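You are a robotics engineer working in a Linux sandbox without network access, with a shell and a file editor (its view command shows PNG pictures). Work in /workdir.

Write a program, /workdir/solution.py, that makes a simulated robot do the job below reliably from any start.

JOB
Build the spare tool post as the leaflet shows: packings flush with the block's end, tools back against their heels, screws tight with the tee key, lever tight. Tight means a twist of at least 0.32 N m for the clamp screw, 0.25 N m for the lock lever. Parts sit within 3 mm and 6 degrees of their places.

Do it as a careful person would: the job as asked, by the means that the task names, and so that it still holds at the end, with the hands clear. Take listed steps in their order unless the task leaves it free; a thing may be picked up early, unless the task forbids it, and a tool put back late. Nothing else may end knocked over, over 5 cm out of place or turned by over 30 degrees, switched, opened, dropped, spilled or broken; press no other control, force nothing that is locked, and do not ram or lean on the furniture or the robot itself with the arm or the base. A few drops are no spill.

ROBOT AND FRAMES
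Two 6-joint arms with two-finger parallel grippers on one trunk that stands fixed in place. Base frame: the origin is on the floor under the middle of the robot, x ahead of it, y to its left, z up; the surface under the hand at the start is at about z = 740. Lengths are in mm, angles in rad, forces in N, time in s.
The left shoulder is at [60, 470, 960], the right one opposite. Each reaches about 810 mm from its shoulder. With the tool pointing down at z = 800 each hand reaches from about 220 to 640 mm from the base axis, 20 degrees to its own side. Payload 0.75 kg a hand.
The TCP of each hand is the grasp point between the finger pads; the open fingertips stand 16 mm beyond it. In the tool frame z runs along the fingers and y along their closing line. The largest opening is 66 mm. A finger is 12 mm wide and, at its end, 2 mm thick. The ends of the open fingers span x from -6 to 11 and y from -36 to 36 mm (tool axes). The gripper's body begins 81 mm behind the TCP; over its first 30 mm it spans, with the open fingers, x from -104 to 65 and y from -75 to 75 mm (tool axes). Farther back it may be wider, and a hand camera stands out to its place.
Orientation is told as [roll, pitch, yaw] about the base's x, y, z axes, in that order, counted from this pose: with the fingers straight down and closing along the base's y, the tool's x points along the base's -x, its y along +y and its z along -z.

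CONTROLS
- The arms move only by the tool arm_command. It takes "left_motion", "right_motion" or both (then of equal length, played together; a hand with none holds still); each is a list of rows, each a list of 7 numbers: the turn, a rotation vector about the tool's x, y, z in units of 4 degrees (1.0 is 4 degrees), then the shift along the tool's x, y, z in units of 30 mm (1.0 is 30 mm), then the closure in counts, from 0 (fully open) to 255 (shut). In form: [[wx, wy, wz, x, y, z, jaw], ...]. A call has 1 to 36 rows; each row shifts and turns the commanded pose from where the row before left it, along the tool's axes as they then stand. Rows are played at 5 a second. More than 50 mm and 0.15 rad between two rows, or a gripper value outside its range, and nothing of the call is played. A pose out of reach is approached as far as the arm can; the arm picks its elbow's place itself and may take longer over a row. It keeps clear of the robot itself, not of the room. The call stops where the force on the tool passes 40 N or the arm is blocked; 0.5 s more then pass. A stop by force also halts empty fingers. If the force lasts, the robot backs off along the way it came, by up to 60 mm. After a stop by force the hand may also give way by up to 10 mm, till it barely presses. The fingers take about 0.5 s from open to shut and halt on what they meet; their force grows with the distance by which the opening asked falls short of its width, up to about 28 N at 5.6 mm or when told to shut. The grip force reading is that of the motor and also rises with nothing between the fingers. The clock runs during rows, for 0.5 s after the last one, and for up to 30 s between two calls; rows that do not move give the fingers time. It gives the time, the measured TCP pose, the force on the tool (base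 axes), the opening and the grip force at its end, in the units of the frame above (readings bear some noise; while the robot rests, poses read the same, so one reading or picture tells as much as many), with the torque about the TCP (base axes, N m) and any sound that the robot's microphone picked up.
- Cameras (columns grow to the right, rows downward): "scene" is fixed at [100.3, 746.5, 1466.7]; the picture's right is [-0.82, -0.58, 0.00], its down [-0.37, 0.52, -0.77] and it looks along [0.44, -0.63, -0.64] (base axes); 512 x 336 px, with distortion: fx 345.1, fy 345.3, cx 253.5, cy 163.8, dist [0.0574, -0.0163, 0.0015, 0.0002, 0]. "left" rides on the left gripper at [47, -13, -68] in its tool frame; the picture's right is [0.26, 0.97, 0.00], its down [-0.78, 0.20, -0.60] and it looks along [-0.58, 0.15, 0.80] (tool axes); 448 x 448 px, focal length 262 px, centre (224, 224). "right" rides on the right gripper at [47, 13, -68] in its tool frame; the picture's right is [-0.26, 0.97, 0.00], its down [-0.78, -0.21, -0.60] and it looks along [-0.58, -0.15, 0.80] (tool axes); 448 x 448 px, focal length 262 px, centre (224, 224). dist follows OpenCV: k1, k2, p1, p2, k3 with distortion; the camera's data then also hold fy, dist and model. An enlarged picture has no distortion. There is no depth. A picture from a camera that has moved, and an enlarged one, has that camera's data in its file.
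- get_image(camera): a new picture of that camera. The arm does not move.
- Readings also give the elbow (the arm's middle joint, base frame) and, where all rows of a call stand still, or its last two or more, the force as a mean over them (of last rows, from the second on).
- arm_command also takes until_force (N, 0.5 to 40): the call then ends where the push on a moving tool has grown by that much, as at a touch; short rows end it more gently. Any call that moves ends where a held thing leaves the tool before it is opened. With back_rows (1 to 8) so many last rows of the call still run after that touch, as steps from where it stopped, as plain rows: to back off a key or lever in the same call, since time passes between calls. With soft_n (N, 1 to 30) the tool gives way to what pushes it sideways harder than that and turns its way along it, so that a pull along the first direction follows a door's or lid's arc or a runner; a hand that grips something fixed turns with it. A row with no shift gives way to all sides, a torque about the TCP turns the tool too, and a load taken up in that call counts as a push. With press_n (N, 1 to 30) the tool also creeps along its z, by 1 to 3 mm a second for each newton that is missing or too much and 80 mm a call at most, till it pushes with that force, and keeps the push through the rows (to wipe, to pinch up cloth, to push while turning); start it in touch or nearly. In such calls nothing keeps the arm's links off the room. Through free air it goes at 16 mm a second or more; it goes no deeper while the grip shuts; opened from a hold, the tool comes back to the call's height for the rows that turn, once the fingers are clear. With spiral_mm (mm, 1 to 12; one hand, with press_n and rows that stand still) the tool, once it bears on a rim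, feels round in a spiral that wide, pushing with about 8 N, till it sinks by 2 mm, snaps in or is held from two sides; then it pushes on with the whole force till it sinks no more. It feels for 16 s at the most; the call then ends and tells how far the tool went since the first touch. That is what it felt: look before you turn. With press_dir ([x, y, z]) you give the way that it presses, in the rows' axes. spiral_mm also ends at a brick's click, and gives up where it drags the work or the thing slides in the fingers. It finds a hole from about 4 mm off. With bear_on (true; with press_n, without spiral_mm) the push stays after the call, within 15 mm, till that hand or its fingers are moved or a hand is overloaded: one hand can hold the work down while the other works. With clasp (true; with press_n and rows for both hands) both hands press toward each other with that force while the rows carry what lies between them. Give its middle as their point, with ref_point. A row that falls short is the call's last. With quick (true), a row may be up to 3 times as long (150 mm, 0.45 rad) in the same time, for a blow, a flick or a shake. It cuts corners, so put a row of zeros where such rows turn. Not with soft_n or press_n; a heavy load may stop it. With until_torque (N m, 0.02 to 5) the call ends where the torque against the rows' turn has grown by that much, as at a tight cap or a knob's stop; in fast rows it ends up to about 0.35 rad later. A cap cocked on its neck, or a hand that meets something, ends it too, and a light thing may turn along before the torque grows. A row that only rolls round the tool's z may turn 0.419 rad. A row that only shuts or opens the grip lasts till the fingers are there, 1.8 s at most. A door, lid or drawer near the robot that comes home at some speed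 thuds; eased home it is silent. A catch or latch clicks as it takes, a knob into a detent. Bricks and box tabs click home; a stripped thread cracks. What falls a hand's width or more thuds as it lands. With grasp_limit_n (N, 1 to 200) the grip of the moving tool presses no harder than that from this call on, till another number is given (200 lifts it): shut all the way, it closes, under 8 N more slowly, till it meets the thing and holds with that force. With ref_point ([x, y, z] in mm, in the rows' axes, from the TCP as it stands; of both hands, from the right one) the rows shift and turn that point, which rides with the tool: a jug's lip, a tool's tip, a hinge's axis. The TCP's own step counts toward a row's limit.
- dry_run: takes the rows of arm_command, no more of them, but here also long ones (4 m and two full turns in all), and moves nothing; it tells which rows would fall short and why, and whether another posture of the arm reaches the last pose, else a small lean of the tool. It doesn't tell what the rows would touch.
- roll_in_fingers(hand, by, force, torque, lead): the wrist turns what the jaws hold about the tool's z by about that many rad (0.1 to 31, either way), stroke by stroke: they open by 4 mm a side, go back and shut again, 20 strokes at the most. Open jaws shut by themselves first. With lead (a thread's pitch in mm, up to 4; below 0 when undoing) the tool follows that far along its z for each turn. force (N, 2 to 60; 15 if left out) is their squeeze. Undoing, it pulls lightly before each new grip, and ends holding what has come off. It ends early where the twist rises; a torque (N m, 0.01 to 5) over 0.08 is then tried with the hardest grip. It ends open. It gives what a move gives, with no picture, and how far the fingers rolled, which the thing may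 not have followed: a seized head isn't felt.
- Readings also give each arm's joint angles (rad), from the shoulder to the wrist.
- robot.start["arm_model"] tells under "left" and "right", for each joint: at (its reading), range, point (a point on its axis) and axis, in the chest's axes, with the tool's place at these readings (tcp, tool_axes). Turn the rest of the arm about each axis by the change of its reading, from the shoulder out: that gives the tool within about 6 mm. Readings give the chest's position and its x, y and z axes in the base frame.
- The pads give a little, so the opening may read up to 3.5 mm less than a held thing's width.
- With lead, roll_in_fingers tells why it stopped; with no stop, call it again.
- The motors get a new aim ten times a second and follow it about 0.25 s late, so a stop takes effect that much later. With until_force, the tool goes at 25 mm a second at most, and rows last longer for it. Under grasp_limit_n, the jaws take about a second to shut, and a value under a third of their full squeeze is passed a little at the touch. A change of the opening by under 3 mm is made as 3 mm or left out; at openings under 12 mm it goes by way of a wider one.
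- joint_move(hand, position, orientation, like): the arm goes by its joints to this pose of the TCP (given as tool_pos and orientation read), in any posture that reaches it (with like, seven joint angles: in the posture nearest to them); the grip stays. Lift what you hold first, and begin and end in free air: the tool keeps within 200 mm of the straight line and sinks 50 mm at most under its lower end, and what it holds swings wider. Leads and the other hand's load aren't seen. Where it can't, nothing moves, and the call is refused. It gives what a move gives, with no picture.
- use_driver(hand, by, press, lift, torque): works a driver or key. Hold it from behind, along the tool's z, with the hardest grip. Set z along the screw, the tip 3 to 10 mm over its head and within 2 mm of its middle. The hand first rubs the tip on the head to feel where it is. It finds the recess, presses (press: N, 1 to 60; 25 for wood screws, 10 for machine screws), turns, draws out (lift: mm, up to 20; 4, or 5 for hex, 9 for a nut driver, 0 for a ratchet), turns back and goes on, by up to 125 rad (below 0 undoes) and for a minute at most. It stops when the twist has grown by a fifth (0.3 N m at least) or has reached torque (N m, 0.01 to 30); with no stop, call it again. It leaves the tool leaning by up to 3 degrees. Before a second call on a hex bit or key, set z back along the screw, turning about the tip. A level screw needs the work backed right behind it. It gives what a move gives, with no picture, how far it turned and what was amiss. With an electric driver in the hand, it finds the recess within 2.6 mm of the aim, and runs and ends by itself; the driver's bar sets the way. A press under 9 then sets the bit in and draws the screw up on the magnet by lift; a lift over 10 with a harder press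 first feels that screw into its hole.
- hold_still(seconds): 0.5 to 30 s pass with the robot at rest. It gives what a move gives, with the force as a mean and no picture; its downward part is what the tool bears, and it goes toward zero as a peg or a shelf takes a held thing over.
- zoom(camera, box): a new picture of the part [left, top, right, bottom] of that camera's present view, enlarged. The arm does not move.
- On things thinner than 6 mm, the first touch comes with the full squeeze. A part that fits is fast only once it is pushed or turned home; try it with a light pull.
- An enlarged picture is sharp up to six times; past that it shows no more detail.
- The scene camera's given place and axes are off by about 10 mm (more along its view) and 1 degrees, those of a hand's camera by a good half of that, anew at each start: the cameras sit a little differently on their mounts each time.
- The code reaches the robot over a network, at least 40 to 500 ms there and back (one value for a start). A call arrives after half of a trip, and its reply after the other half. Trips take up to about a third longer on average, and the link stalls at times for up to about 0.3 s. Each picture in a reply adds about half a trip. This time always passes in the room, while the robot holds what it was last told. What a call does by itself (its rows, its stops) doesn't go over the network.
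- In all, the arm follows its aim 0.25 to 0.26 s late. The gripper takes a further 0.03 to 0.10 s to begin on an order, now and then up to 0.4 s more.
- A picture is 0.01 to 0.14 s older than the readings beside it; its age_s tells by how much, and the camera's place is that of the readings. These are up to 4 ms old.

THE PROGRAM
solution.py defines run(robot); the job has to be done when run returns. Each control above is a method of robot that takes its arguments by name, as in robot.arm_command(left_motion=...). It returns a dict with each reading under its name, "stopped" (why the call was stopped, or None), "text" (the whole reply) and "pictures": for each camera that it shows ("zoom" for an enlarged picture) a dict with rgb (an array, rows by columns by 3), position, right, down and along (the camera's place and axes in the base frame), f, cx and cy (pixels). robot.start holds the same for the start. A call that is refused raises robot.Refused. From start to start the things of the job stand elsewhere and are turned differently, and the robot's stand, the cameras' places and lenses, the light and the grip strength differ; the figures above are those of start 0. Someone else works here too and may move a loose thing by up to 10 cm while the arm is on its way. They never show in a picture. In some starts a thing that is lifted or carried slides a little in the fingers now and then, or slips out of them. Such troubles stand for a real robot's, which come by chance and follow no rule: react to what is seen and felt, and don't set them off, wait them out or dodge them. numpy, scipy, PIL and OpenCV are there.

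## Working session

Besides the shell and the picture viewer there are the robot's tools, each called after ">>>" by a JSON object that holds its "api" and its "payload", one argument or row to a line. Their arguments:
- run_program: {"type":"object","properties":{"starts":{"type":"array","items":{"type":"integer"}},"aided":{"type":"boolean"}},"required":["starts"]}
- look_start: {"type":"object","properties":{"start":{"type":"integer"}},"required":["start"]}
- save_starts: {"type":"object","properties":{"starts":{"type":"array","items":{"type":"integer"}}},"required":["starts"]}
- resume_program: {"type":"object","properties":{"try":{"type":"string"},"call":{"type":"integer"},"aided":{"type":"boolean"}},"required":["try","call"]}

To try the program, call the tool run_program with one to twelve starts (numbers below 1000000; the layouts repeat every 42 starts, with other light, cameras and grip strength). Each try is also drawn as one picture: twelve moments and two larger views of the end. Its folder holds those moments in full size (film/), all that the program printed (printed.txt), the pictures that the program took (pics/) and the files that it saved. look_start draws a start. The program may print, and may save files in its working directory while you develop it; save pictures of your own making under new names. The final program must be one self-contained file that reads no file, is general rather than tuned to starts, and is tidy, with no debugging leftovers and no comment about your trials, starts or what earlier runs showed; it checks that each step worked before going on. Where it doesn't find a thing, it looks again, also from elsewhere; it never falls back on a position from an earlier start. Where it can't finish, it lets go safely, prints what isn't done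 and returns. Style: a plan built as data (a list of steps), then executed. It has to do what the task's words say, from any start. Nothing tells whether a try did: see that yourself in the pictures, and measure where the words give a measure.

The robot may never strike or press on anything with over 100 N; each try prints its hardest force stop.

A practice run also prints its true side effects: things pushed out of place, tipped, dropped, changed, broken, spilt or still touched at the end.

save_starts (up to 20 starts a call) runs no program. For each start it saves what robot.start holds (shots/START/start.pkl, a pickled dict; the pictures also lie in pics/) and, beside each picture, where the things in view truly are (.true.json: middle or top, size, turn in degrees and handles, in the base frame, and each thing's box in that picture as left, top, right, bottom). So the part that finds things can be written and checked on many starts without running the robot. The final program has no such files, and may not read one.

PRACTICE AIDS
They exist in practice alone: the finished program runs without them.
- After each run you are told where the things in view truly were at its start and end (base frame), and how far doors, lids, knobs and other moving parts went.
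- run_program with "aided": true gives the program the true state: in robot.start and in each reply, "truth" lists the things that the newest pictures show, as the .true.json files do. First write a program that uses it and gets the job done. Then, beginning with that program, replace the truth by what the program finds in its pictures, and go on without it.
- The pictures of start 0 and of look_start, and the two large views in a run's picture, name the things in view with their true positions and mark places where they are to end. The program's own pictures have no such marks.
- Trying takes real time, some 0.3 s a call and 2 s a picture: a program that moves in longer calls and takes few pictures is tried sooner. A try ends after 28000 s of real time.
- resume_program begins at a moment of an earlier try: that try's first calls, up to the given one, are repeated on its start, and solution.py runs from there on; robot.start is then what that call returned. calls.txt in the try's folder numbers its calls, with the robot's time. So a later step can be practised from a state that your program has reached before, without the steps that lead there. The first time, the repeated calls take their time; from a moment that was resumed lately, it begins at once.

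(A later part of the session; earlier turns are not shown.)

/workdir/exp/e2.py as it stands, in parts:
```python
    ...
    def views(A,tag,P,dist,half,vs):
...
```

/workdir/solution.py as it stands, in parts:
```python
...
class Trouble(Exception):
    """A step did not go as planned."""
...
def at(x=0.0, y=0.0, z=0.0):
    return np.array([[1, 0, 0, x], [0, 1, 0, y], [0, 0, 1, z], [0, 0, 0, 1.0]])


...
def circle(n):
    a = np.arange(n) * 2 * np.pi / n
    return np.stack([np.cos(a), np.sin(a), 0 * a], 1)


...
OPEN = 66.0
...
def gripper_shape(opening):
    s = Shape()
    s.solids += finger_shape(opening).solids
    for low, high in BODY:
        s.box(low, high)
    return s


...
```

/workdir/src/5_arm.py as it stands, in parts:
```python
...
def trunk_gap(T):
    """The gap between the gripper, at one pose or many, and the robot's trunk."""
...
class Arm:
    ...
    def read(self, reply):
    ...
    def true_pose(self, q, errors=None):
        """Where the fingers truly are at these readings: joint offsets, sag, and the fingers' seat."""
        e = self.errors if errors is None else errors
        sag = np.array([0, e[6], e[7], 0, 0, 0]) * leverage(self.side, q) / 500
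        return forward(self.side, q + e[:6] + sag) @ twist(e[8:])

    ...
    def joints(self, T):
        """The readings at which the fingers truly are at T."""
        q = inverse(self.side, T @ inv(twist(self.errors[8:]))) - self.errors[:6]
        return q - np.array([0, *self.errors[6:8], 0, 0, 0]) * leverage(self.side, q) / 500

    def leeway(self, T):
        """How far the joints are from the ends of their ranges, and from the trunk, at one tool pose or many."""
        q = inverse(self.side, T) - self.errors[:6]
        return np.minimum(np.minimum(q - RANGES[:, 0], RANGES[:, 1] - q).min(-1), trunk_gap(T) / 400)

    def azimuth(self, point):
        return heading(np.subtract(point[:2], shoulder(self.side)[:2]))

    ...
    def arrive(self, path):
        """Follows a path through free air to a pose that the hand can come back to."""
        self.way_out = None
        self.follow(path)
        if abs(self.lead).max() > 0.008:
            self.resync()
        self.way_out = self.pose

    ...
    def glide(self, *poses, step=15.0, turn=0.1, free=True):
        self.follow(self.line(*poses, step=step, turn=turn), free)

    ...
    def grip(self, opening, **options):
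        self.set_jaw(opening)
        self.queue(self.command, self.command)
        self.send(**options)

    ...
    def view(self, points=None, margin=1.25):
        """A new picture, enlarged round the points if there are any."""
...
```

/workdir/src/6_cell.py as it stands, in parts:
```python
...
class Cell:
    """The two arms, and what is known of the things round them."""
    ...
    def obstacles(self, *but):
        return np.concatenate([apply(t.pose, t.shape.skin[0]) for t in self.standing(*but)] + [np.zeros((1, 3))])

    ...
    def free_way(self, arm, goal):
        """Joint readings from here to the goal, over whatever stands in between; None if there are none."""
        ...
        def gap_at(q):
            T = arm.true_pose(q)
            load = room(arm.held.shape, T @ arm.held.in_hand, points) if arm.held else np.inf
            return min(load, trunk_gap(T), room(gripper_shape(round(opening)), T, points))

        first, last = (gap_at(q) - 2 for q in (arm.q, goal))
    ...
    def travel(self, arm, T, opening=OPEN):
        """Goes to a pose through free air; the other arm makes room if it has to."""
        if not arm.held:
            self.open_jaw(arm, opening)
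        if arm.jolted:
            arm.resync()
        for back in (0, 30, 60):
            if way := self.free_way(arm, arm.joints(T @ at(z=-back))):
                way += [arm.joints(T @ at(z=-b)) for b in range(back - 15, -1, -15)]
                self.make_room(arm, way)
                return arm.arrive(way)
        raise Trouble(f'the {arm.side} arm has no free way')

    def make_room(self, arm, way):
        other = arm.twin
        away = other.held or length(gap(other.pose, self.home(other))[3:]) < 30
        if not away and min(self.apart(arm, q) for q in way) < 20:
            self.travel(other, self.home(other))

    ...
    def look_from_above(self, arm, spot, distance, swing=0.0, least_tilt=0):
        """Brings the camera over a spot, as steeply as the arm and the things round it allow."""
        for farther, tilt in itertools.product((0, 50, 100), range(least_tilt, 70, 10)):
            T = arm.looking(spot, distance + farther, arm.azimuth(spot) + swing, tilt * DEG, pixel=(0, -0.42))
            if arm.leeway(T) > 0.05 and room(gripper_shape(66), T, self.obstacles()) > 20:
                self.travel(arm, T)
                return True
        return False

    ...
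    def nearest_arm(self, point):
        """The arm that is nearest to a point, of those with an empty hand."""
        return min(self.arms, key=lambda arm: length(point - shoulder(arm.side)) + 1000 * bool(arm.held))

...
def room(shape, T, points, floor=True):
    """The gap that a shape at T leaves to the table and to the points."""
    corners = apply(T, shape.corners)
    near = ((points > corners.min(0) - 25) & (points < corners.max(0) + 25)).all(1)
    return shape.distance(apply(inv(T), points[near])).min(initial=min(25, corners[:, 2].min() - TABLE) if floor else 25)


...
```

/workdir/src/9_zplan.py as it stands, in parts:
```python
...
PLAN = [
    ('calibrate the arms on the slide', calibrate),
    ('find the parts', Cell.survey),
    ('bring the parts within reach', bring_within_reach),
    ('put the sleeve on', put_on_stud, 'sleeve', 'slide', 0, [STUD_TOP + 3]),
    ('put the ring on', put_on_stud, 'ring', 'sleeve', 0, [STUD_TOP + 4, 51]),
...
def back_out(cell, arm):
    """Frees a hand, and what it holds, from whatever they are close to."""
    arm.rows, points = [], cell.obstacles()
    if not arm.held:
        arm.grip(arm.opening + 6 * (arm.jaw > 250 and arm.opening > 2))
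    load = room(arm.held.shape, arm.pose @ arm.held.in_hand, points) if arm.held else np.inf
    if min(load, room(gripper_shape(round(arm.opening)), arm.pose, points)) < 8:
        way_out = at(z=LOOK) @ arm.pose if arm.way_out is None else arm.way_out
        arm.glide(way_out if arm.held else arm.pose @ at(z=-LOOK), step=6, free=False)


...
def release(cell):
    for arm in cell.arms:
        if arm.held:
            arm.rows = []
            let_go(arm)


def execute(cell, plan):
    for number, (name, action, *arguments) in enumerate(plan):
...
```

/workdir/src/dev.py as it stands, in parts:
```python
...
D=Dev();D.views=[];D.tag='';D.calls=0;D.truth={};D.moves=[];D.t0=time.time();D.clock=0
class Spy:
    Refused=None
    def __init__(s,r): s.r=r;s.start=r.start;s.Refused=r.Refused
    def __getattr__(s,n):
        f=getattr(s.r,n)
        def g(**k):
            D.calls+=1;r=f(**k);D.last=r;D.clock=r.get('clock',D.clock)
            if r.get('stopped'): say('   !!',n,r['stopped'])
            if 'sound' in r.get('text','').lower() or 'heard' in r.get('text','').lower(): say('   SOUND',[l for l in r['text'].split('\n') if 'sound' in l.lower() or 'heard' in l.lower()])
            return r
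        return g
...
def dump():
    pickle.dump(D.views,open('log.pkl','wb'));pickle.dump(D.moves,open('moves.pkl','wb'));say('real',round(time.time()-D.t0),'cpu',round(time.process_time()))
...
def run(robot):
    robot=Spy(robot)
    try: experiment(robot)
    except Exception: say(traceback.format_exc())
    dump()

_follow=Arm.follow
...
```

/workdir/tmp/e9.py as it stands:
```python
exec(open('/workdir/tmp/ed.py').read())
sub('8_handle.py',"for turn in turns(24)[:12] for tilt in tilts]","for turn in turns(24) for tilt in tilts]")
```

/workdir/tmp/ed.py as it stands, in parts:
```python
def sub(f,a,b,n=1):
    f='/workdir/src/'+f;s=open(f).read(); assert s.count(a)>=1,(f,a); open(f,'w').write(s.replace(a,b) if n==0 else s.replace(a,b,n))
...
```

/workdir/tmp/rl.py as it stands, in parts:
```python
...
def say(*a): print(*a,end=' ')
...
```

```bash
cd /workdir && cat src/9_turn.py
```

```text
# ---------------------------------------------------------------- screws

PITCH, LEAD_IN, SCREW_TRAVEL = 1.25, 6.6, 14.5
AJAR = 20


def start_thread(cell, kind, number, base, hole, lead_in):
    """Stands a screw or the lever in the plain mouth of its thread, and gives it a first part of a turn."""
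    mouth, angles = base.pose @ at(*hole - lead_in * Z), np.arange(1, 5) * 12 * DEG
    arm, T = fetch(cell, locate(cell, kind), lambda t: [Stance(cell, t, mouth, [at(z=16), *swept(mouth, angles[:2])], turns(36))])
    thing, turn = arm.held, pose(inv(base.pose) @ T)

    def over(height):
        return base.pose @ at(*hole + height * Z) @ turn

    def free(U):
        near = arm.leeway(U) > 0 and abs(arm.joints(U) - arm.q).max() < 1.5
        return near and room(gripper_shape(round(arm.width + SPARE)), U, cell.obstacles()) > 0.8

    cell.travel(arm, over(16) @ inv(thing.in_hand))
    for _ in range(6):
        gauge(cell, arm, thing, base)
        off = gap(over(3), thing.pose)
        say('   over', off[:3] / DEG, off[3:])
        bring(arm, over(3))
        if length(off[3:5]) > 2.5 or length(off[:3]) > 3 * DEG:
            continue
        for height in (-2, -lead_in - 1):
            arm.glide(over(height) @ inv(thing.in_hand), step=2, free=False)
            arm.settle(over(height) @ inv(thing.in_hand), thing.in_hand[:3, 3], 0.8, 1.6, tries=2, free=False)
        gauge(cell, arm, thing, base)
        say('   in', G(thing.pose, over(0)))
        if apply(inv(over(0)), thing.pose[:3, 3])[2] < 1.8 - lead_in:
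            way = [over(-lead_in - 2) @ rz(-angle) @ inv(thing.in_hand) for angle in (0, *angles)]
            arm.glide(way[0], *itertools.takewhile(free, way[1:]), free=False)
            thing.mounted, cell.fitted[kind, number] = True, thing
            let_go(arm, 20)
            gauge(cell, arm, thing, base)
            say('   started', G(thing.pose, over(0)), tr(kind, thing.middle, 40))
            return
        bring(arm, over(5))
    raise Trouble(f'the {kind} does not go onto its thread')


def plan_strokes(cell, screw, head, sinking):
    """The arm, the tool pose at the start of the best stroke of the wrist round a head, and that stroke's angle."""
    rolls, points, best = np.arange(-160, 161, 10) * DEG, cell.obstacles(screw), (0, None)
    points = points[(length(points - head) < 190) & (points[:, 2] > head[2] - 22)]
    for tilt, arm, swing in itertools.product(np.arange(5, 46, 5) * DEG, cell.arms, np.arange(-60, 61, 20) * DEG):
        T, worth = at(*head) @ tool_axes(arm.azimuth(head) + swing, tilt) @ at(z=-12.5), 1 - tilt / 2
        if 0.1 * worth < best[0] or arm.leeway(T) < 0.05 or arm.joints(T)[2] < 0.85:
            continue
        rolled = T @ np.array([rz(roll) for roll in rolls])
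        fine = (arm.leeway(rolled) > 0.05) & (abs(rolled[:, 2, 1]) < 0.58)
        for z in (-sinking, 0):
            fine[fine] = [room(gripper_shape(AJAR), at(z=z) @ U, points) > 2.8 for U in rolled[fine]]
        turned = np.unwrap(heading(rolled[:, :3, 1].T))
        for first, span in itertools.product(range(len(rolls)), range(2, 15)):
            gain = (turned[first] - turned[min(first + span, len(rolls) - 1)]) / (span + 12) * worth
            if gain > best[0] and first + span < len(rolls) and fine[first:first + span + 1].all():
                best = gain, (arm, rolled[first], rolls[span] - rolls[0])
    if best[1] is None:
        raise Trouble('no hand can turn the screw')
    return best[1]


def twirl(cell, screw, head, sinking, more):
    """Turns a head with strokes of the wrist while it sinks by so much, and on for some more mm of thread."""
    arm, T, span = plan_strokes(cell, screw, head, sinking)
    say('   strokes', arm.side, round(180 - lean(T) / DEG), round(span / DEG), arm.joints(T))
    cell.travel(arm, T @ rz(span / 2) @ at(z=-40), AJAR)
    arm.glide(T @ rz(span / 2) @ at(z=-8), step=8)
    arm.settle(T @ rz(span / 2), 12.5 * Z, 0.7, 1.0)
    arm.roll(-span / 2)
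    arm.send()
    for sunk in np.arange(0, sinking + more, 0.75 * span * PITCH / (2 * np.pi)):
        start = at(z=-min(sunk, sinking)) @ T
        arm.settle(start, 12.5 * Z, 0.9, 1.0, tries=2)
        for opening, angle in ((0, span), (AJAR, -span)):
            arm.set_jaw(opening)
            arm.queue(arm.command)
            arm.roll(angle)
        try:
            arm.send(grasp_limit_n=8)
        except Slip:
            arm.grip(AJAR)
            arm.glide(start)
    arm.glide(arm.pose @ at(z=-40), free=False)
    return arm


def run_down(cell, screw, hole):
    """Turns a screw with the fingers until it stands on the tool."""
    block, last = cell.block, False
    for _ in range(10):
        left = apply(inv(block.pose), screw.pose[:3, 3])[2] - hole[2] + SCREW_TRAVEL
        say('   ran', round(left, 2), tr('screw', screw.middle), parts())
        if last and left < 0.45:
            return
        last = left < 2
        sinking = max(left, 0) if last else 0.58 * left
        head = apply(block.pose, hole + (27 - SCREW_TRAVEL + max(left, 0)) * Z)
        arm = twirl(cell, screw, head, sinking, 0.6 * last)
        gauge(cell, arm, screw, block, [screw.pose @ at(z=-sinking * k) for k in (0.5, 1)])
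    raise Trouble('the screw does not run down')


# ---------------------------------------------------------------- the key

SOCKET = Shape().line(*3.53 * circle(6), 3.53 * X)
HEAD_TOP = (30 - SCREW_TRAVEL) * Z
SEARCH = np.concatenate([[0 * X], circle(6), 1.7 * circle(12)[1::2], 2 * circle(6), 2.8 * circle(18)])
SCREW_TWIST, PRIED, BACKLASH = 0.9, 2.0, 12 * DEG


def find_socket(cell, number):
    """Notes how the hexagon in a screw's head is turned in the block, by a look from above."""
    block, hole = cell.block, SCREW_HOLES[number]
    top = apply(block.pose, hole + HEAD_TOP)
    for arm in cell.arms:
        if arm.held:
            cell.travel(arm, cell.home(arm))
    arm, earlier = cell.nearest_arm(top), []
    for swing in (0, 0.6, -0.6, 0.3, -0.3):
        if cell.look_from_above(arm, top, 170, swing):
            view = cell.view(arm, np.concatenate([apply(block.pose, block.shape.corners), [top]]), 1.0)
            view.target = top
            anchor(cell, [view], cell.slide)
            if remeasure(cell, [view], block):
                anchor(cell, [view], block)
            view.blockers = view.hands + [(cell.slide.shape, cell.slide.pose)]
            starts = [view.slid(SOCKET, block.pose @ at(*hole + HEAD_TOP) @ rz(a * DEG), 12) for a in range(0, 60, 5)]
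            fit = max((refine(SOCKET, T, belief((0.1, 0.1, 5), 0.5), [view], (5, 3, 2, 1.3, 1)) for T in starts),
                      key=lambda f: f.score)
            say('   socket', round(fit.score, 2), fit.points, P(inv(block.pose) @ fit.pose), ktr(top))
            yaw = heading((inv(block.pose) @ fit.pose)[:3, 0])
            if fit.score > 0.55 and fit.points >= 9:
                if fit.score > 0.77 or any(abs(wrap(yaw - other, 60 * DEG)) < 6 * DEG for other in earlier):
                    cell.sockets[number] = yaw
                    return
                earlier.append(yaw)
    raise Trouble('the socket of the screw is not seen')


def swing(arm, place, G):
    """The widest range of yaws through which an arm can turn the upright key with the grasp G."""
    T = at(*place) @ np.array(turns(72) * 2) @ G
    q = inverse(arm.side, T)
    fine = (arm.leeway(T) > 0.02) & (abs(q - np.roll(q, 1, 0)).max(1) < 0.5)
    runs = np.array(list(itertools.accumulate(fine, lambda n, f: (n + 1) * f, initial=0)))
    return (runs.argmax() - np.array([runs.max(), 1])) * 5 * DEG


def key_in_hand(cell, costs):
    """Gets the key into a hand, and passes it on until it is held well, by the costs for each arm and grasp."""
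    if arm := next((arm for arm in cell.arms if arm.held), None):
        firsts = np.full(costs.shape, np.inf)
        firsts[cell.arms.index(arm), arm.grasp] = 0
        _, passes = plan_relay(cell, arm.held, firsts, costs)
    else:
        key = locate(cell, 'key')
        cell.key_yaw = heading(key.pose[:3, 0]) if cell.key_yaw is None else cell.key_yaw
        start = Stance(cell, key, key.pose, symmetries=turns(1))
        first, passes = plan_relay(cell, key, start.verified(), costs)
        arm = take(cell, start, *first)
    for T, g in passes:
        say('   pass', arm.side, P(T), grasps('key')[1][g], P(grasps('key')[0][g]))
        arm = hand_over(cell, arm, T, g)
    return arm


def turning_costs(cell):
    """Costs for the arms and the grasps on the key's bar, by how far they turn it over all the screws."""
    (G, widths, _), heads = grasps('key'), apply(cell.slide.pose, np.add(SCREW_HOLES, HEAD_TOP + 3 * Z))
    spans = np.zeros((2, len(G)))
    for (a, arm), g in itertools.product(enumerate(cell.arms), np.flatnonzero(widths == 14)):
        spans[a, g] = min(np.ptp(swing(arm, head, G[g])) for head in heads)
    say('   spans', spans.max(1) / DEG)
    return np.where(spans >= min(spans.max(), 84 * DEG), 30 / np.clip(spans, 0.1, 2.0), np.inf)


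def sink(arm, aim, spacing, depth):
    """Lowers the key's tip into a hole at aim(), trying all round till it sinks by so much."""
    for offset in spacing * SEARCH:
        T = at(*offset) @ aim()
        bring(arm, at(z=2.5) @ T, sideways=0.4)
        h = gap(arm.pose @ arm.held.in_hand, T)[3:]
        wiggle = [at(z=-depth - 4.2) @ T @ rz(turn * DEG) @ inv(arm.held.in_hand) for turn in (0, 6, -6, 0)]
        for way in (wiggle[:1], wiggle[1:]):
            arm.glide(*way, step=1.5, free=False)
            say('   peck', offset, h, G(arm.pose @ arm.held.in_hand, T))
            if (arm.pose @ arm.held.in_hand)[2, 3] < T[2, 3] - depth:
                return T
        draw_out(arm, T @ rz(-6 * DEG), 12 * DEG)
    raise Trouble('the key does not go in')


def draw_out(arm, T, easing):
    """Lifts the key out of a socket at T, turning it back so that it comes free."""
    for low, high in ((0, easing), (easing + 6 * DEG, 0), (-6 * DEG, easing)):
        way = [at(z=z) @ T @ rz(turn) for z, turn in ((-3, low), (3, (low + high) / 2), (10, high), (10, easing / 2))]
        arm.glide(*[U @ inv(arm.held.in_hand) for U in way], step=3, turn=0.05, free=False)
        arm.check_hold()
        if (arm.pose @ arm.held.in_hand)[2, 3] > T[2, 3] + 5:
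            return
        say('   stuck', G(arm.pose @ arm.held.in_hand, T))
    raise Trouble('the key sticks in the socket')


def wrench(arm, T, span):
    """Turns the key on from T in small steps; tells whether its twist has grown so that it pries the fingers."""
    slack, angle, effort = arm.opening, 0.0, 0.0
    while angle < span and effort < 1:
        angle = min(span, angle + (2 if effort > 0.45 else 6) * DEG)
        arm.glide(T @ rz(-angle) @ inv(arm.held.in_hand), free=False)
        effort = max((arm.opening - slack) / PRIED, arm.reply[arm.side + '_ft_torque'][2] / SCREW_TWIST)
        say('      wrench', round(angle / DEG), *FT(arm), arm.opening)
    return effort >= 1


def tighten(cell, number):
    """Turns a screw with the key, which is set in anew after each stroke, until the twist is there."""
    if number not in cell.sockets:
        find_socket(cell, number)
    arm = key_in_hand(cell, turning_costs(cell))
    key, block, hole, yaw = arm.held, cell.block, SCREW_HOLES[number], cell.sockets.pop(number)

    def aim():
        gauge(cell, arm, key, block)
        say('   ', G(key.pose, block.pose @ place), ktr(key.pose[:3, 3]))
        return block.pose @ place

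    for _ in range(10):
        low, high = swing(arm, apply(block.pose, hole + HEAD_TOP), inv(key.in_hand)) - heading(block.pose[:3, 0])
        high = min(high, (low + high) / 2 + 55 * DEG)
        yaw = high - (high - yaw) % (60 * DEG)
        place = at(*hole + HEAD_TOP) @ rz(yaw)
        cell.travel(arm, at(z=10) @ block.pose @ place @ inv(key.in_hand))
        T = sink(arm, aim, 1.2, 2.8)
        cell.make_room(arm, [arm.joints(T @ rz(-a) @ inv(key.in_hand)) for a in np.linspace(0, yaw - low, 8)])
        tight = wrench(arm, at(z=-7) @ T, yaw - low)
        eased = T @ rz(heading((inv(T) @ arm.pose @ key.in_hand)[:3, 0]) + 8 * DEG * tight)
        draw_out(arm, eased, BACKLASH)
        if tight:
            return
        yaw = heading((inv(block.pose) @ eased)[:3, 0]) + BACKLASH
    raise Trouble('the screw does not get tight')


def stow_key(cell):
    """Stands the key in its block, turned as it was."""
    stand = locate(cell, 'key block')
    key = next((arm.held for arm in cell.arms if arm.held), None) or locate(cell, 'key')
    away = at(*80 * unit((shoulder('right') - stand.middle) * [1, 1, 0]) + 45 * Z)

    def home():
        return at(*apply(stand.pose, 6 * Z)) @ rz(cell.key_yaw)

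    def mouth():
        with contextlib.suppress(Unreachable):
            gauge(cell, arm, key, stand)
        say('   ', G(key.pose, at(z=28) @ home()), ktr())
        return at(z=28) @ home()

    arm = key_in_hand(cell, Stance(cell, key, home(), [at(z=15), at(z=40), away], turns(1)).verified())
    key = arm.held
    cell.travel(arm, away @ home() @ inv(key.in_hand))
    view = cell.view(arm)
    find_in_hand(arm, [cell.aimed(view, key)])
    guess = cell.aimed(view, stand).slid(stand.shape, stand.pose, 20, level=True)
    if not remeasure(cell, [view], stand, [guess]):
        raise Trouble('the block of the key is not where it was')
    say('   stand', P(stand.pose), P(guess), P(arm.held.pose), ktr())
    cell.travel(arm, at(z=38) @ home() @ inv(key.in_hand))
    T = sink(arm, mouth, 1.7, 6.5)
    arm.glide(at(z=-28) @ T @ inv(key.in_hand), step=4, free=False)
    say('   down', G(arm.pose @ arm.held.in_hand, home()))
    if (arm.pose @ key.in_hand)[2, 3] > home()[2, 3] + 10:
        raise Trouble('the key does not go down in its block')
    let_go(arm)
    if not cell.inspect(key) or length(key.middle - apply(home(), key.shape.middle)) > 18:
        raise Trouble('the key does not stand in its block')


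def square_block(cell):
    """Turns the block, which the key has swung against its pin, back to the middle of its play."""
    block = cell.block
    examine(cell, cell.fitted['tool', 0], block)
    for tries_left in reversed(range(4)):
        before, yaw = block.pose, heading((inv(cell.slide.pose) @ block.pose)[:3, 0])
        say('   yaw', yaw / DEG, parts())
        if abs(yaw) < (2 if tries_left else 5) * DEG:
            return
        arm = shift(cell, block, *swept(block.pose, [1.2 * yaw]))
        block.pose = before
        cell.move(block, before @ rz(-yaw))
        gauge(cell, arm, block, cell.slide, [before])
    raise Trouble('the block does not stand square')


# ---------------------------------------------------------------- the lever

LEVER_PITCH, LEVER_LEAD_IN, LEVER_SEAT = 1.5, 4.0, 83.6
LEVER_TWIST, LEVER_PRIED, LEVER_LAG = 0.85, 3.0, 16.0


def crank(cell, lever, count):
    """Pushes the handle round with the shut fingers, for so many turns or until it resists."""
    here = inv(cell.slide.pose) @ lever.pose
    first, height = heading(here[:3, 0]) + 55 * DEG, here[2, 3]

    def pin(axes, angle):
        sunk = max(LEVER_SEAT, height - LEVER_PITCH * angle / (2 * np.pi))
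        return at(*apply(cell.slide.pose @ rz(first - angle), (48, 0, sunk + 34.5))) @ axes @ at(-2, 0, 2)

    azimuths = {arm: arm.azimuth(cell.slide.pose[:3, 3]) for arm in cell.arms}
    options = [(arm, tool_axes(azimuths[arm], tilt * DEG), tilt) for arm in cell.arms for tilt in range(5, 60, 5)]
    cost, arm, axes = min(((strain(arm, [pin(axes, a) for a in np.arange(12) * 30 * DEG]) + tilt / 12, arm, axes)
                           for arm, axes, tilt in options), key=lambda option: option[0])
    if cost == np.inf:
        raise Trouble('no hand can push the lever round')
    cell.travel(arm, pin(axes, 0) @ at(z=-45), 0)
    angles = np.arange(0, 2 * np.pi * count + 55 * DEG, 20 * DEG)
    cell.make_room(arm, [arm.joints(pin(axes, a)) for a in angles[:18]])
    arm.glide(pin(axes, 0), step=8)
    quick = 1 + max(0, int(18 * (height - LEVER_SEAT - 1.0) / LEVER_PITCH))
    for way in [angles[:quick], *angles[quick:, None]]:
        arm.follow([arm.joints(pin(axes, a)) for a in way], free=False)
        lag = gap(pin(axes, way[-1]), arm.pose)[3:]
        say('      crank', round(way[-1] / DEG), lag)
        if length(lag) > 14:
            break
    arm.glide(arm.pose @ at(z=-50), free=False)
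    sunk = max(LEVER_SEAT, height - LEVER_PITCH * way[-1] / (2 * np.pi))
    lever.pose = cell.slide.pose @ at(z=sunk) @ rz(first - way[-1])
    gauge(cell, arm, lever, cell.slide, [lever.pose @ turn for turn in turns(18)] + [lever.pose @ at(z=height - sunk)])
    say('   cranked', P(inv(cell.slide.pose) @ lever.pose), tr('lever', lever.middle, 60))


def run_lever_down(cell, lever):
    for _ in range(5):
        left = apply(inv(cell.slide.pose), lever.pose[:3, 3])[2] - LEVER_SEAT
        if left < 0.7:
            return
        crank(cell, lever, (left + 0.4) / LEVER_PITCH)
    raise Trouble('the lever does not run down')


def pull_lever(cell, lever):
    """Takes the handle and pulls it round; tells whether it has resisted so that it pries the fingers or holds the arm."""
    by_handle = np.where(grasps('lever')[1] < 10, 0, np.inf)
    stances = {span: Stance(cell, lever, lever.pose, swept(lever.pose, np.linspace(0, span * DEG, 5)))
               for span in (96, 72, 48, 24)}
    span = min(stances, key=lambda span: (stances[span].costs + by_handle).min() + 400 / span)
    a, g = stances[span].best(by_handle)
    arm, angle, effort = cell.arms[a], 0, 0.0
    close_on(cell, arm, lever, lever.pose, g)
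    T, slack = lever.pose, arm.opening
    cell.make_room(arm, [arm.joints(motion @ arm.pose) for motion in stances[span].way])
    while angle < span and effort < 1:
        angle += 4 if effort > 0.3 else 8
        goal = T @ rz(-angle * DEG) @ inv(lever.in_hand)
        arm.glide(goal, free=False)
        lag, felt = length(gap(goal, arm.pose)[3:5]), arm.twist_about(T[:3, 3])
        effort = max((arm.opening - slack) / LEVER_PRIED, lag / LEVER_LAG, min(felt / LEVER_TWIST, lag / 3.5))
        say('      pull', angle, round(effort, 2), round(felt, 2), G(goal, arm.pose), *FT(arm), arm.opening)
    let_go(arm)
    lever.pose = T @ rz(-angle * DEG)
    gauge(cell, arm, lever, cell.slide, [lever.pose @ rz(back * DEG) for back in range(10, angle + 10, 10)])
    say('   pulled', P(inv(cell.slide.pose) @ lever.pose), tr('lever', lever.middle, 60))
    return effort >= 1
```

```bash
cd /workdir && cat tmp/ed.py && for d in runs/061*; do echo $d $(tail -n 2 $d/log.txt | cut -c1-100 | tr '\n' ' '); done; grep -n "nearest_arm" src/*.py
```

```text
def sub(f,a,b,n=1):
    f='/workdir/src/'+f;s=open(f).read(); assert s.count(a)>=1,(f,a); open(f,'w').write(s.replace(a,b) if n==0 else s.replace(a,b,n))
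def cut(f,a,b,new):
    f='/workdir/src/'+f;s=open(f).read(); i=s.index(a); j=s.index(b,i) if b else len(s); open(f,'w').write(s[:i]+new+s[j:])
runs/061_start42 2045 5659s real 5156 cpu 262
runs/061_start43 44 111s == kept 0 44 111s ##### find the parts
runs/061_start44 514 1219s real 1193 cpu 111
runs/061_start45 38 88s == kept 0 38 88s ##### find the parts
runs/061_start47 44 100s == kept 0 44 100s ##### find the parts
runs/061_start49 40 107s == kept 0 40 107s ##### find the parts
runs/061_start50 741 1563s real 1440 cpu 170
runs/061_start53 1391 3142s == kept 30 1391 3142s real 2847 cpu 246
runs/061_start54 1865 3945s == kept 30 1865 3945s real 3730 cpu 165
runs/061_start56 42 99s == kept 0 42 99s ##### find the parts
runs/061_start58 1313 3233s real 2833 cpu 316
runs/061_start61 42 92s == kept 0 42 92s ##### find the parts
src/6_cell.py:237:    def nearest_arm(self, point):
src/6_cell.py:249:            arm, least_tilt = self.nearest_arm(centre), 15 * (thing.kind == 'packing')
src/8_handle.py:275:    arm = cell.nearest_arm(thing.middle + 5 * (thing.middle - cell.slide.pose[:3, 3]) * Y)
src/9_turn.py:125:    arm, earlier = cell.nearest_arm(top), []
```

```bash
cd /workdir && cat src/4_find.py && cat tmp/rl.py
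```

```text
# ---------------------------------------------------------------- finding loose things

LAYERS = np.array([3, 9, 15, 22, 30, 42, 100])
CELL = 2.0


class Chart:
    """The paints that some views show on level grids over a part of the table."""

    def __init__(self, views, low, high, fallen=()):
        self.views, self.low, self.fallen, self.struck = views, np.asarray(low, float), fallen, []
        axes = [np.arange(a, b, CELL) for a, b in zip(low, high)]
        self.places = np.stack(np.meshgrid(*axes, [TABLE], indexing='ij'), -1)[:, :, 0]
        self.paints, self.looks = np.zeros((2, len(LAYERS), *self.places.shape[:2], len(PAINTS)), np.float16)
        for k, height in enumerate(LAYERS):
            grid = np.array([[0, CELL, low[0]], [CELL, 0, low[1]], [0, 0, TABLE + height], [0, 0, 1]])
            sums = sum(view.paints_on(grid, self.places.shape[1::-1]) for view in views)
            self.paints[k] = paints = sums / (sums[..., :len(TINTS)].sum(2, keepdims=True) + 1e-6)
            self.looks[k] = paints @ LIKENESS
        bare = cv2.erode(np.uint8(self.paints[0, ..., 0] > 0.8), np.ones((7, 7)))
        patches = [c for c in cv2.findContours(bare, cv2.RETR_EXTERNAL, cv2.CHAIN_APPROX_SIMPLE)[0] if cv2.contourArea(c) > 150]
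        self.table = cv2.fillConvexPoly(bare * 0, cv2.convexHull(np.concatenate(patches)), 1) if patches else bare + 1
        self.open = {kind: self.table.copy() for kind in LIES}

    def strike(self, kind, T, real=True):
        """Takes a thing that is accounted for out of the search.  What is not real is struck for its kind alone."""
        if real:
            self.struck.append((kind, T))
        for hull, paint in SHAPES[kind].solids:
            outline = cv2.convexHull(np.int32((apply(T, hull.points)[:, 1::-1] - self.low[::-1]) / CELL + 0.5))
            for other in LIES:
                if other == kind or real and main_paint(other) in ({paint} if paint == 'wood' else {paint, 'steel', 'dark'}):
                    cv2.polylines(cv2.fillConvexPoly(self.open[other], outline, 0), [outline], True, 0, 4)

    def is_taken(self, kind, T):
        """Tells whether a thing at T would be much in the place of parts that are accounted for."""
        skin = apply(T, SHAPES[kind].skin[0][::3])
        inside = [SHAPES[other].distance(apply(inv(U), skin)) < 2.5 + 3 * (other == kind)
                  for other, U in self.struck if other == kind or other in PINCHES]
        return np.any(inside, 0).mean() > 0.35

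    def cells(self, points):
        index = np.round((points[..., :2] - self.low) / CELL).astype(int)
        return tuple(np.clip(index[..., k], 0, self.places.shape[k] - 1) for k in (0, 1))

    def guesses(self, kind, lie, count):
        """The poses at which a kind of thing, lying so, matches the paints best; each with its score."""
        points, layers, paints, weights = stencil(kind, lie)
        size, paint = int(SHAPES[kind].radius / CELL) | 1, np.bincount(paints).argmax()
        likely = cv2.blur(np.float32(self.paints[np.bincount(layers).argmax(), ..., paint]), (size, size)) > 0.12
        stride = 1 + size // 12
        seeds = self.places[::stride, ::stride][(likely & (self.open[kind] > 0))[::stride, ::stride]]
        turns = 1 if is_round(kind) and lean(LIES[kind][lie]) < 0.1 else max(30, size // 4 * 2)
        yaws = np.arange(turns) * 2 * np.pi / turns
        scores = np.zeros((turns, len(seeds)))
        for k, first in itertools.product(range(turns), range(0, len(seeds), 1000)):
            cells = self.cells(seeds[first:first + 1000, None] + apply(rz(yaws[k]), points))
            scores[k, first:first + 1000] = self.looks[(layers, *cells, paints)] @ weights
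        found = []
        while len(found) < count and scores.max(initial=0) > 0.15:
            turn, seed = np.unravel_index(scores.argmax(), scores.shape)
            found.append((scores[turn, seed] - 0.06 * (lie > 0), at(*seeds[seed]) @ rz(yaws[turn]) @ LIES[kind][lie]))
            scores[np.ix_(abs(wrap(yaws - yaws[turn])) < 20 * DEG, length(seeds - seeds[seed]) < 0.7 * size * CELL)] = 0
        return found

    def candidates(self, kind, hints=()):
        """Poses of a kind of thing, each with its scores for the paint and for the edges and outline."""
        shape, found = SHAPES[kind], []
        lies = [k for k in range(len(LIES[kind])) if kind in self.fallen or k not in ONLY_AFTER_A_FALL.get(kind, ())]
        guesses = [guess for lie in lies for guess in self.guesses(kind, lie, 12 if kind == 'ring' else 5)]
        for score, T in sorted(guesses, key=lambda g: -g[0])[:12 + 2 * len(lies)] + [(0.5, T) for T in hints]:
            middle = apply(T, shape.middle)
            views = sorted(self.views, key=lambda v: -v.sees(apply(T, shape.corners)).mean() * v.scale(middle))[:2]
            T, looks = fit_lying(kind, T, views)
            if not self.is_taken(kind, T):
                found.append((score, looks, T))
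        return found

    def pick_out(self, kind):
        """The clearest thing of a kind that is not yet accounted for: how clear it is, and its pose."""
        return max([(score + looks, T) for score, looks, T in self.candidates(kind)], key=lambda c: c[0], default=(0, None))

    def confirm(self, kind, last):
        """How well the close views show a thing that was last seen at a pose, and its exact pose."""
        middle, hints = SHAPES[kind].middle, [last]
        for _ in range(1 + 2 * (kind == 'packing')):
            _, looks, T = max(self.candidates(kind, hints), key=lambda c: c[1], default=(0, 0, last))
            hints = [T @ about(middle * X, turn @ rx(roll)) for turn in turns(2) for roll in (0, 0.4, -0.4)]
        return looks, {'ring': turned_to_hole, 'tool': rolled_to_nose}.get(kind, lambda T, _: T)(T, self.views)


def rolled_to_nose(T, views):
    """A tool's pose, with its square shank rolled to where the views show its nose."""
    poses = [T @ about(6 * Z, rx(k * QUARTER)) for k in range(4)]
    return max(poses, key=lambda U: sum(refine(NOSE, U, belief(0.1, 0.5), [v], (3, 2, 1.3)).score for v in views))


def turned_to_hole(T, views):
    """A ring's pose, turned to where the views show its pin hole."""
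    fits = [refine(PIN_HOLE, T @ turn, belief(0.1, 1.0), views, (3, 2, 1.3)) for turn in turns(36)]
    hole = apply(inv(T) @ max(fits, key=lambda f: f.score).pose, PIN)
    return T @ rz(heading(-hole))


def is_round(kind):
    return kind in ('sleeve', 'collar', 'washer', 'screw')


@functools.lru_cache(None)
def main_paint(kind):
    return PAINTS[np.bincount(stencil(kind, 0)[2]).argmax()]


@functools.lru_cache(None)
def stencil(kind, lie):
    """Points on top of a lying thing, which count for it, and points just round it, which count against it."""
    points, paints = SHAPES[kind].skin
    points = apply(LIES[kind][lie], points)
    layers = abs(points[:, 2:] - LAYERS).argmin(1)
    order = [k for k in np.argsort(-points[:, 2]) if abs(points[k, 2] - LAYERS[layers[k]]) < 7]
    top = np.array(order)[np.unique(np.round(points[order, :2] / 4), axis=0, return_index=True)[1]]
    tree, rng = KDTree(points[top, :2]), np.random.default_rng(0)
    around = points[rng.choice(top, 4000), :2] + rng.uniform(-1, 1, (4000, 2)) * max(8, SHAPES[kind].radius / 8)
    distance, nearest = tree.query(around)
    inside, outside = rng.permutation(top)[:60], np.flatnonzero(distance > 4)[:60]
    like = np.concatenate([inside, top[nearest[outside]]])
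    return (np.c_[np.concatenate([points[inside, :2], around[outside]]), 0 * like], layers[like],
            np.array([PAINTS.index(p) for p in paints[like]]),
            np.concatenate([np.full(len(inside), 1 / len(inside)), np.full(len(outside), -1 / len(outside))]))


def fit_lying(kind, T, views):
    """Fits a thing that lies about at T, and scores the fit.  Only a packing may lean on something."""
    shape = SHAPES[kind]
    scale = views[0].scale(apply(T, shape.middle))
    slid = views[0].slid(shape, T, max(4, max(5, shape.radius / 10) * scale), level=True)
    T = max(slid, T, key=lambda U: views[0].overlap(shape, U))
    prior = belief((8, 8, 8), (4, 4, 5)) if kind == 'packing' else belief((1, 1, 8), (4, 4, 1.5))
    T = refine(shape, T, prior, views, (6, 5, 4, 3, 2), apply(T, shape.middle)).pose
    fits = [(refine(shape, T, belief(0.7, 1.2), [view], (3, 2, 1.3), apply(T, shape.middle)), view) for view in views]
    scores = [fit.score + view.overlap(shape, fit.pose) for fit, view in fits if fit.points]
    sunk = max(0, TABLE - 2.5 - apply(T, shape.corners)[:, 2].min())
    return T, np.mean(scores or [0]) - 0.06 * sunk
exec(open('/workdir/tmp/g.py').read())
import time,os
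def say(*a): print(*a,end=' ')
G_,W_,_=grasps('key');print(len(G_))
def d(a,g): return f"{'LR'[a]}w{W_[g]:.0f}z{(G_[g]@at(*TIP))[2,3]:.0f}t{180-lean(G_[g])/DEG:.0f}"
def show(first,passes):
    a,g=first;s=d(a,g)
    for T,h in passes: a=1-a;s+=f">{T[:3,3].astype(int).tolist()}{lean(T)/DEG:.0f}>"+d(a,h);g=h
    return s,a,g
rng=np.random.default_rng(0)
for f in sys.argv[1:]:
    c=restore(None,pickle.load(open(f'runs/{f}/state_1.pkl','rb')));stand=c.all('key block')[0];key=c.all('key')[0];yaw=heading(key.pose[:3,0]);B=c.slide.pose@at(z=8)
    keepers=[t for t in c.things if t.kind not in('sleeve','ring','block','packing','tool','screw')]
    c.things=keepers+[Thing('block',B,True)]+[Thing(k,B@p@o,True) for p in PACKING_PLACES for k,o in(('packing',at()),('tool',ON_PACKING))]
    if os.environ.get('Y'): yaw=rng.uniform(0,6.3);key.pose=at(*key.pose[:3,3])@rz(yaw)
    if os.environ.get('F'): c.fallen.add('key');key.pose=at(*free_spots(c,key)[rng.integers(3)])@rz(rng.uniform(0,6.3))@LIES['key'][1]
    home=at(*apply(stand.pose,6*Z))@rz(yaw);away=at(*80*unit((shoulder('right')-stand.middle)*[1,1,0])+45*Z)
    print(f,c.slide.pose[:2,3].round(),end=' ');t=time.time();costs=turning_costs(c)
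    try:
        s,a,g=show(*plan_relay(c,key,Stance(c,key,key.pose,symmetries=turns(1)).verified(),costs));print(s,f'{30/costs[a,g]/DEG:.0f}deg {time.time()-t:.0f}s',end=' || ');t=time.time()
        firsts=np.full(costs.shape,np.inf);firsts[a,g]=0;c.arms[a].held=key;assert not plan_relay(c,key,firsts,costs)[1]
        s,a,g=show(*plan_relay(c,key,firsts,Stance(c,key,home,[at(z=15),at(z=40),away],turns(1)).verified()));print(s,f'{time.time()-t:.0f}s',flush=True)
    except Trouble as e: print('FAIL',e,round(time.time()-t))
```

```bash
cd /workdir && cat > tmp/e1.py <<'EOF'
exec(open('/workdir/tmp/ed.py').read())
sub('5_arm.py','''    def azimuth(self, point):''','''    def clearance(self, T, opening, points):
        """The gap that the hand and its load leave to the table and to the points, with the tool at T."""
        load = room(self.held.shape, T @ self.held.in_hand, points) if self.held else np.inf
        return min(load, room(gripper_shape(round(opening)), T, points))

    def azimuth(self, point):''')
sub('6_cell.py','''            T = arm.true_pose(q)
            load = room(arm.held.shape, T @ arm.held.in_hand, points) if arm.held else np.inf
            return min(load, trunk_gap(T), room(gripper_shape(round(opening)), T, points))
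''','''            T = arm.true_pose(q)
            return min(arm.clearance(T, opening, points), trunk_gap(T))
''')
sub('6_cell.py','''        for back in (0, 30, 60):
            if way := self.free_way(arm, arm.joints(T @ at(z=-back))):
                way += [arm.joints(T @ at(z=-b)) for b in range(back - 15, -1, -15)]
                self.make_room(arm, way)
                return arm.arrive(way)
        raise Trouble(f'the {arm.side} arm has no free way')
''','''        for retreats_left in reversed(range(3)):
            for back in (0, 30, 60):
                if way := self.free_way(arm, arm.joints(T @ at(z=-back))):
                    way += [arm.joints(T @ at(z=-b)) for b in range(back - 15, -1, -15)]
                    self.make_room(arm, way)
                    return arm.arrive(way)
            retreat = at(z=30) @ arm.pose if arm.held else arm.pose @ at(z=-35)
            before, after = (arm.clearance(U, arm.opening, self.obstacles()) for U in (arm.pose, retreat))
            if not retreats_left or arm.leeway(retreat) < -0.03 or after < min(before, 8):
                raise Trouble(f'the {arm.side} arm has no free way')
            arm.glide(retreat, step=10)
''')
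sub('6_cell.py','''            if arm.leeway(T) > 0.05 and room(gripper_shape(66), T, self.obstacles()) > 20:
                self.travel(arm, T)''','''            if arm.leeway(T) > 0.05 and arm.clearance(T, OPEN, self.obstacles()) > 20:
                self.travel(arm, T)''')
sub('6_cell.py','''            arm, least_tilt = self.nearest_arm(centre), 15 * (thing.kind == 'packing')
            for swing in swings:
                if len(views) < 2 and self.look_from_above(arm, centre, 150 + 1.3 * reach, swing, least_tilt):
                    views.append(self.view(arm, centre + reach * circle(8), 1.0))
            if not views:
                return False
''','''            nearest, least_tilt = self.nearest_arm(centre), 15 * (thing.kind == 'packing')
            for arm in nearest, nearest.twin:
                for swing in swings:
                    if len(views) < 2 and self.look_from_above(arm, centre, 150 + 1.3 * reach, swing, least_tilt):
                        views.append(self.view(arm, centre + reach * circle(8), 1.0))
                if views:
                    break
            else:
                return False
''')
sub('9_zplan.py','''    arm.rows, points = [], cell.obstacles()
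    if not arm.held:
        arm.grip(arm.opening + 6 * (arm.jaw > 250 and arm.opening > 2))
    load = room(arm.held.shape, arm.pose @ arm.held.in_hand, points) if arm.held else np.inf
    if min(load, room(gripper_shape(round(arm.opening)), arm.pose, points)) < 8:
''','''    arm.rows = []
    if not arm.held:
        arm.grip(arm.opening + 6 * (arm.jaw > 250 and arm.opening > 2))
    if arm.clearance(arm.pose, arm.opening, cell.obstacles()) < 8:
''')
sub('dev.py','''            if r.get('stopped')''','''            if D.clock>D.cap: raise Cap()
            if r.get('stopped')''')
sub('dev.py','''class Spy:''','''D.cap=1e9
class Cap(BaseException): pass
class Spy:''')
sub('dev.py','''    except Exception: say(traceback.format_exc())
    dump()''','''    except Exception: say(traceback.format_exc())
    except Cap: say('CAP',traceback.format_exc());print('capped')
    dump()''')
EOF
python tmp/e1.py && cat > exp/full.py <<'EOF'
def experiment(robot):
    D.cap=4300
    execute(Cell(robot), PLAN)
EOF
./build.sh exp/full.py && python tmp/undef.py solution.py | grep -vi unused | head; ls runs | grep 062 | tr '\n' ' '; F=1 timeout 500 python tmp/rl.py 062_start84 062_start87 062_start94
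```

```text
2633 solution.py
never used: {'sys', 'resume', 'os', 'run', 'seen', 'shots', 'tighten', 'put_in_screw'}
062_start100 062_start84 062_start85 062_start86 062_start87 062_start89 062_start91 062_start94 062_start95 062_start96 524
062_start84 [555.  31.]    spans [80. 35.] Rw16z98t90>[410, 0, 840]45>Lw6z46t60>[410, -70, 840]45>Rw6z20t90>[410, 0, 840]45>Lw14z94t52 80deg 13s || Lw14z94t52>[410, -70, 920]45>Rw6z47t68 11s
062_start87 [512. 128.]    spans [145.  15.] Rw16z98t90>[410, -70, 920]45>Lw16z98t90>[410, -70, 840]45>Rw6z21t98>[410, -70, 840]45>Lw14z92t38 115deg 13s || Lw14z92t38>[410, -70, 840]0>Rw6z47t68 11s
062_start94 [461.  39.]    spans [125.  95.] Lw16z98t90>[410, 140, 920]45>Rw6z46t52>[410, -140, 920]45>Lw14z93t45 115deg 12s || Lw14z93t45>[410, -140, 920]45>Rw6z45t45 12s
```

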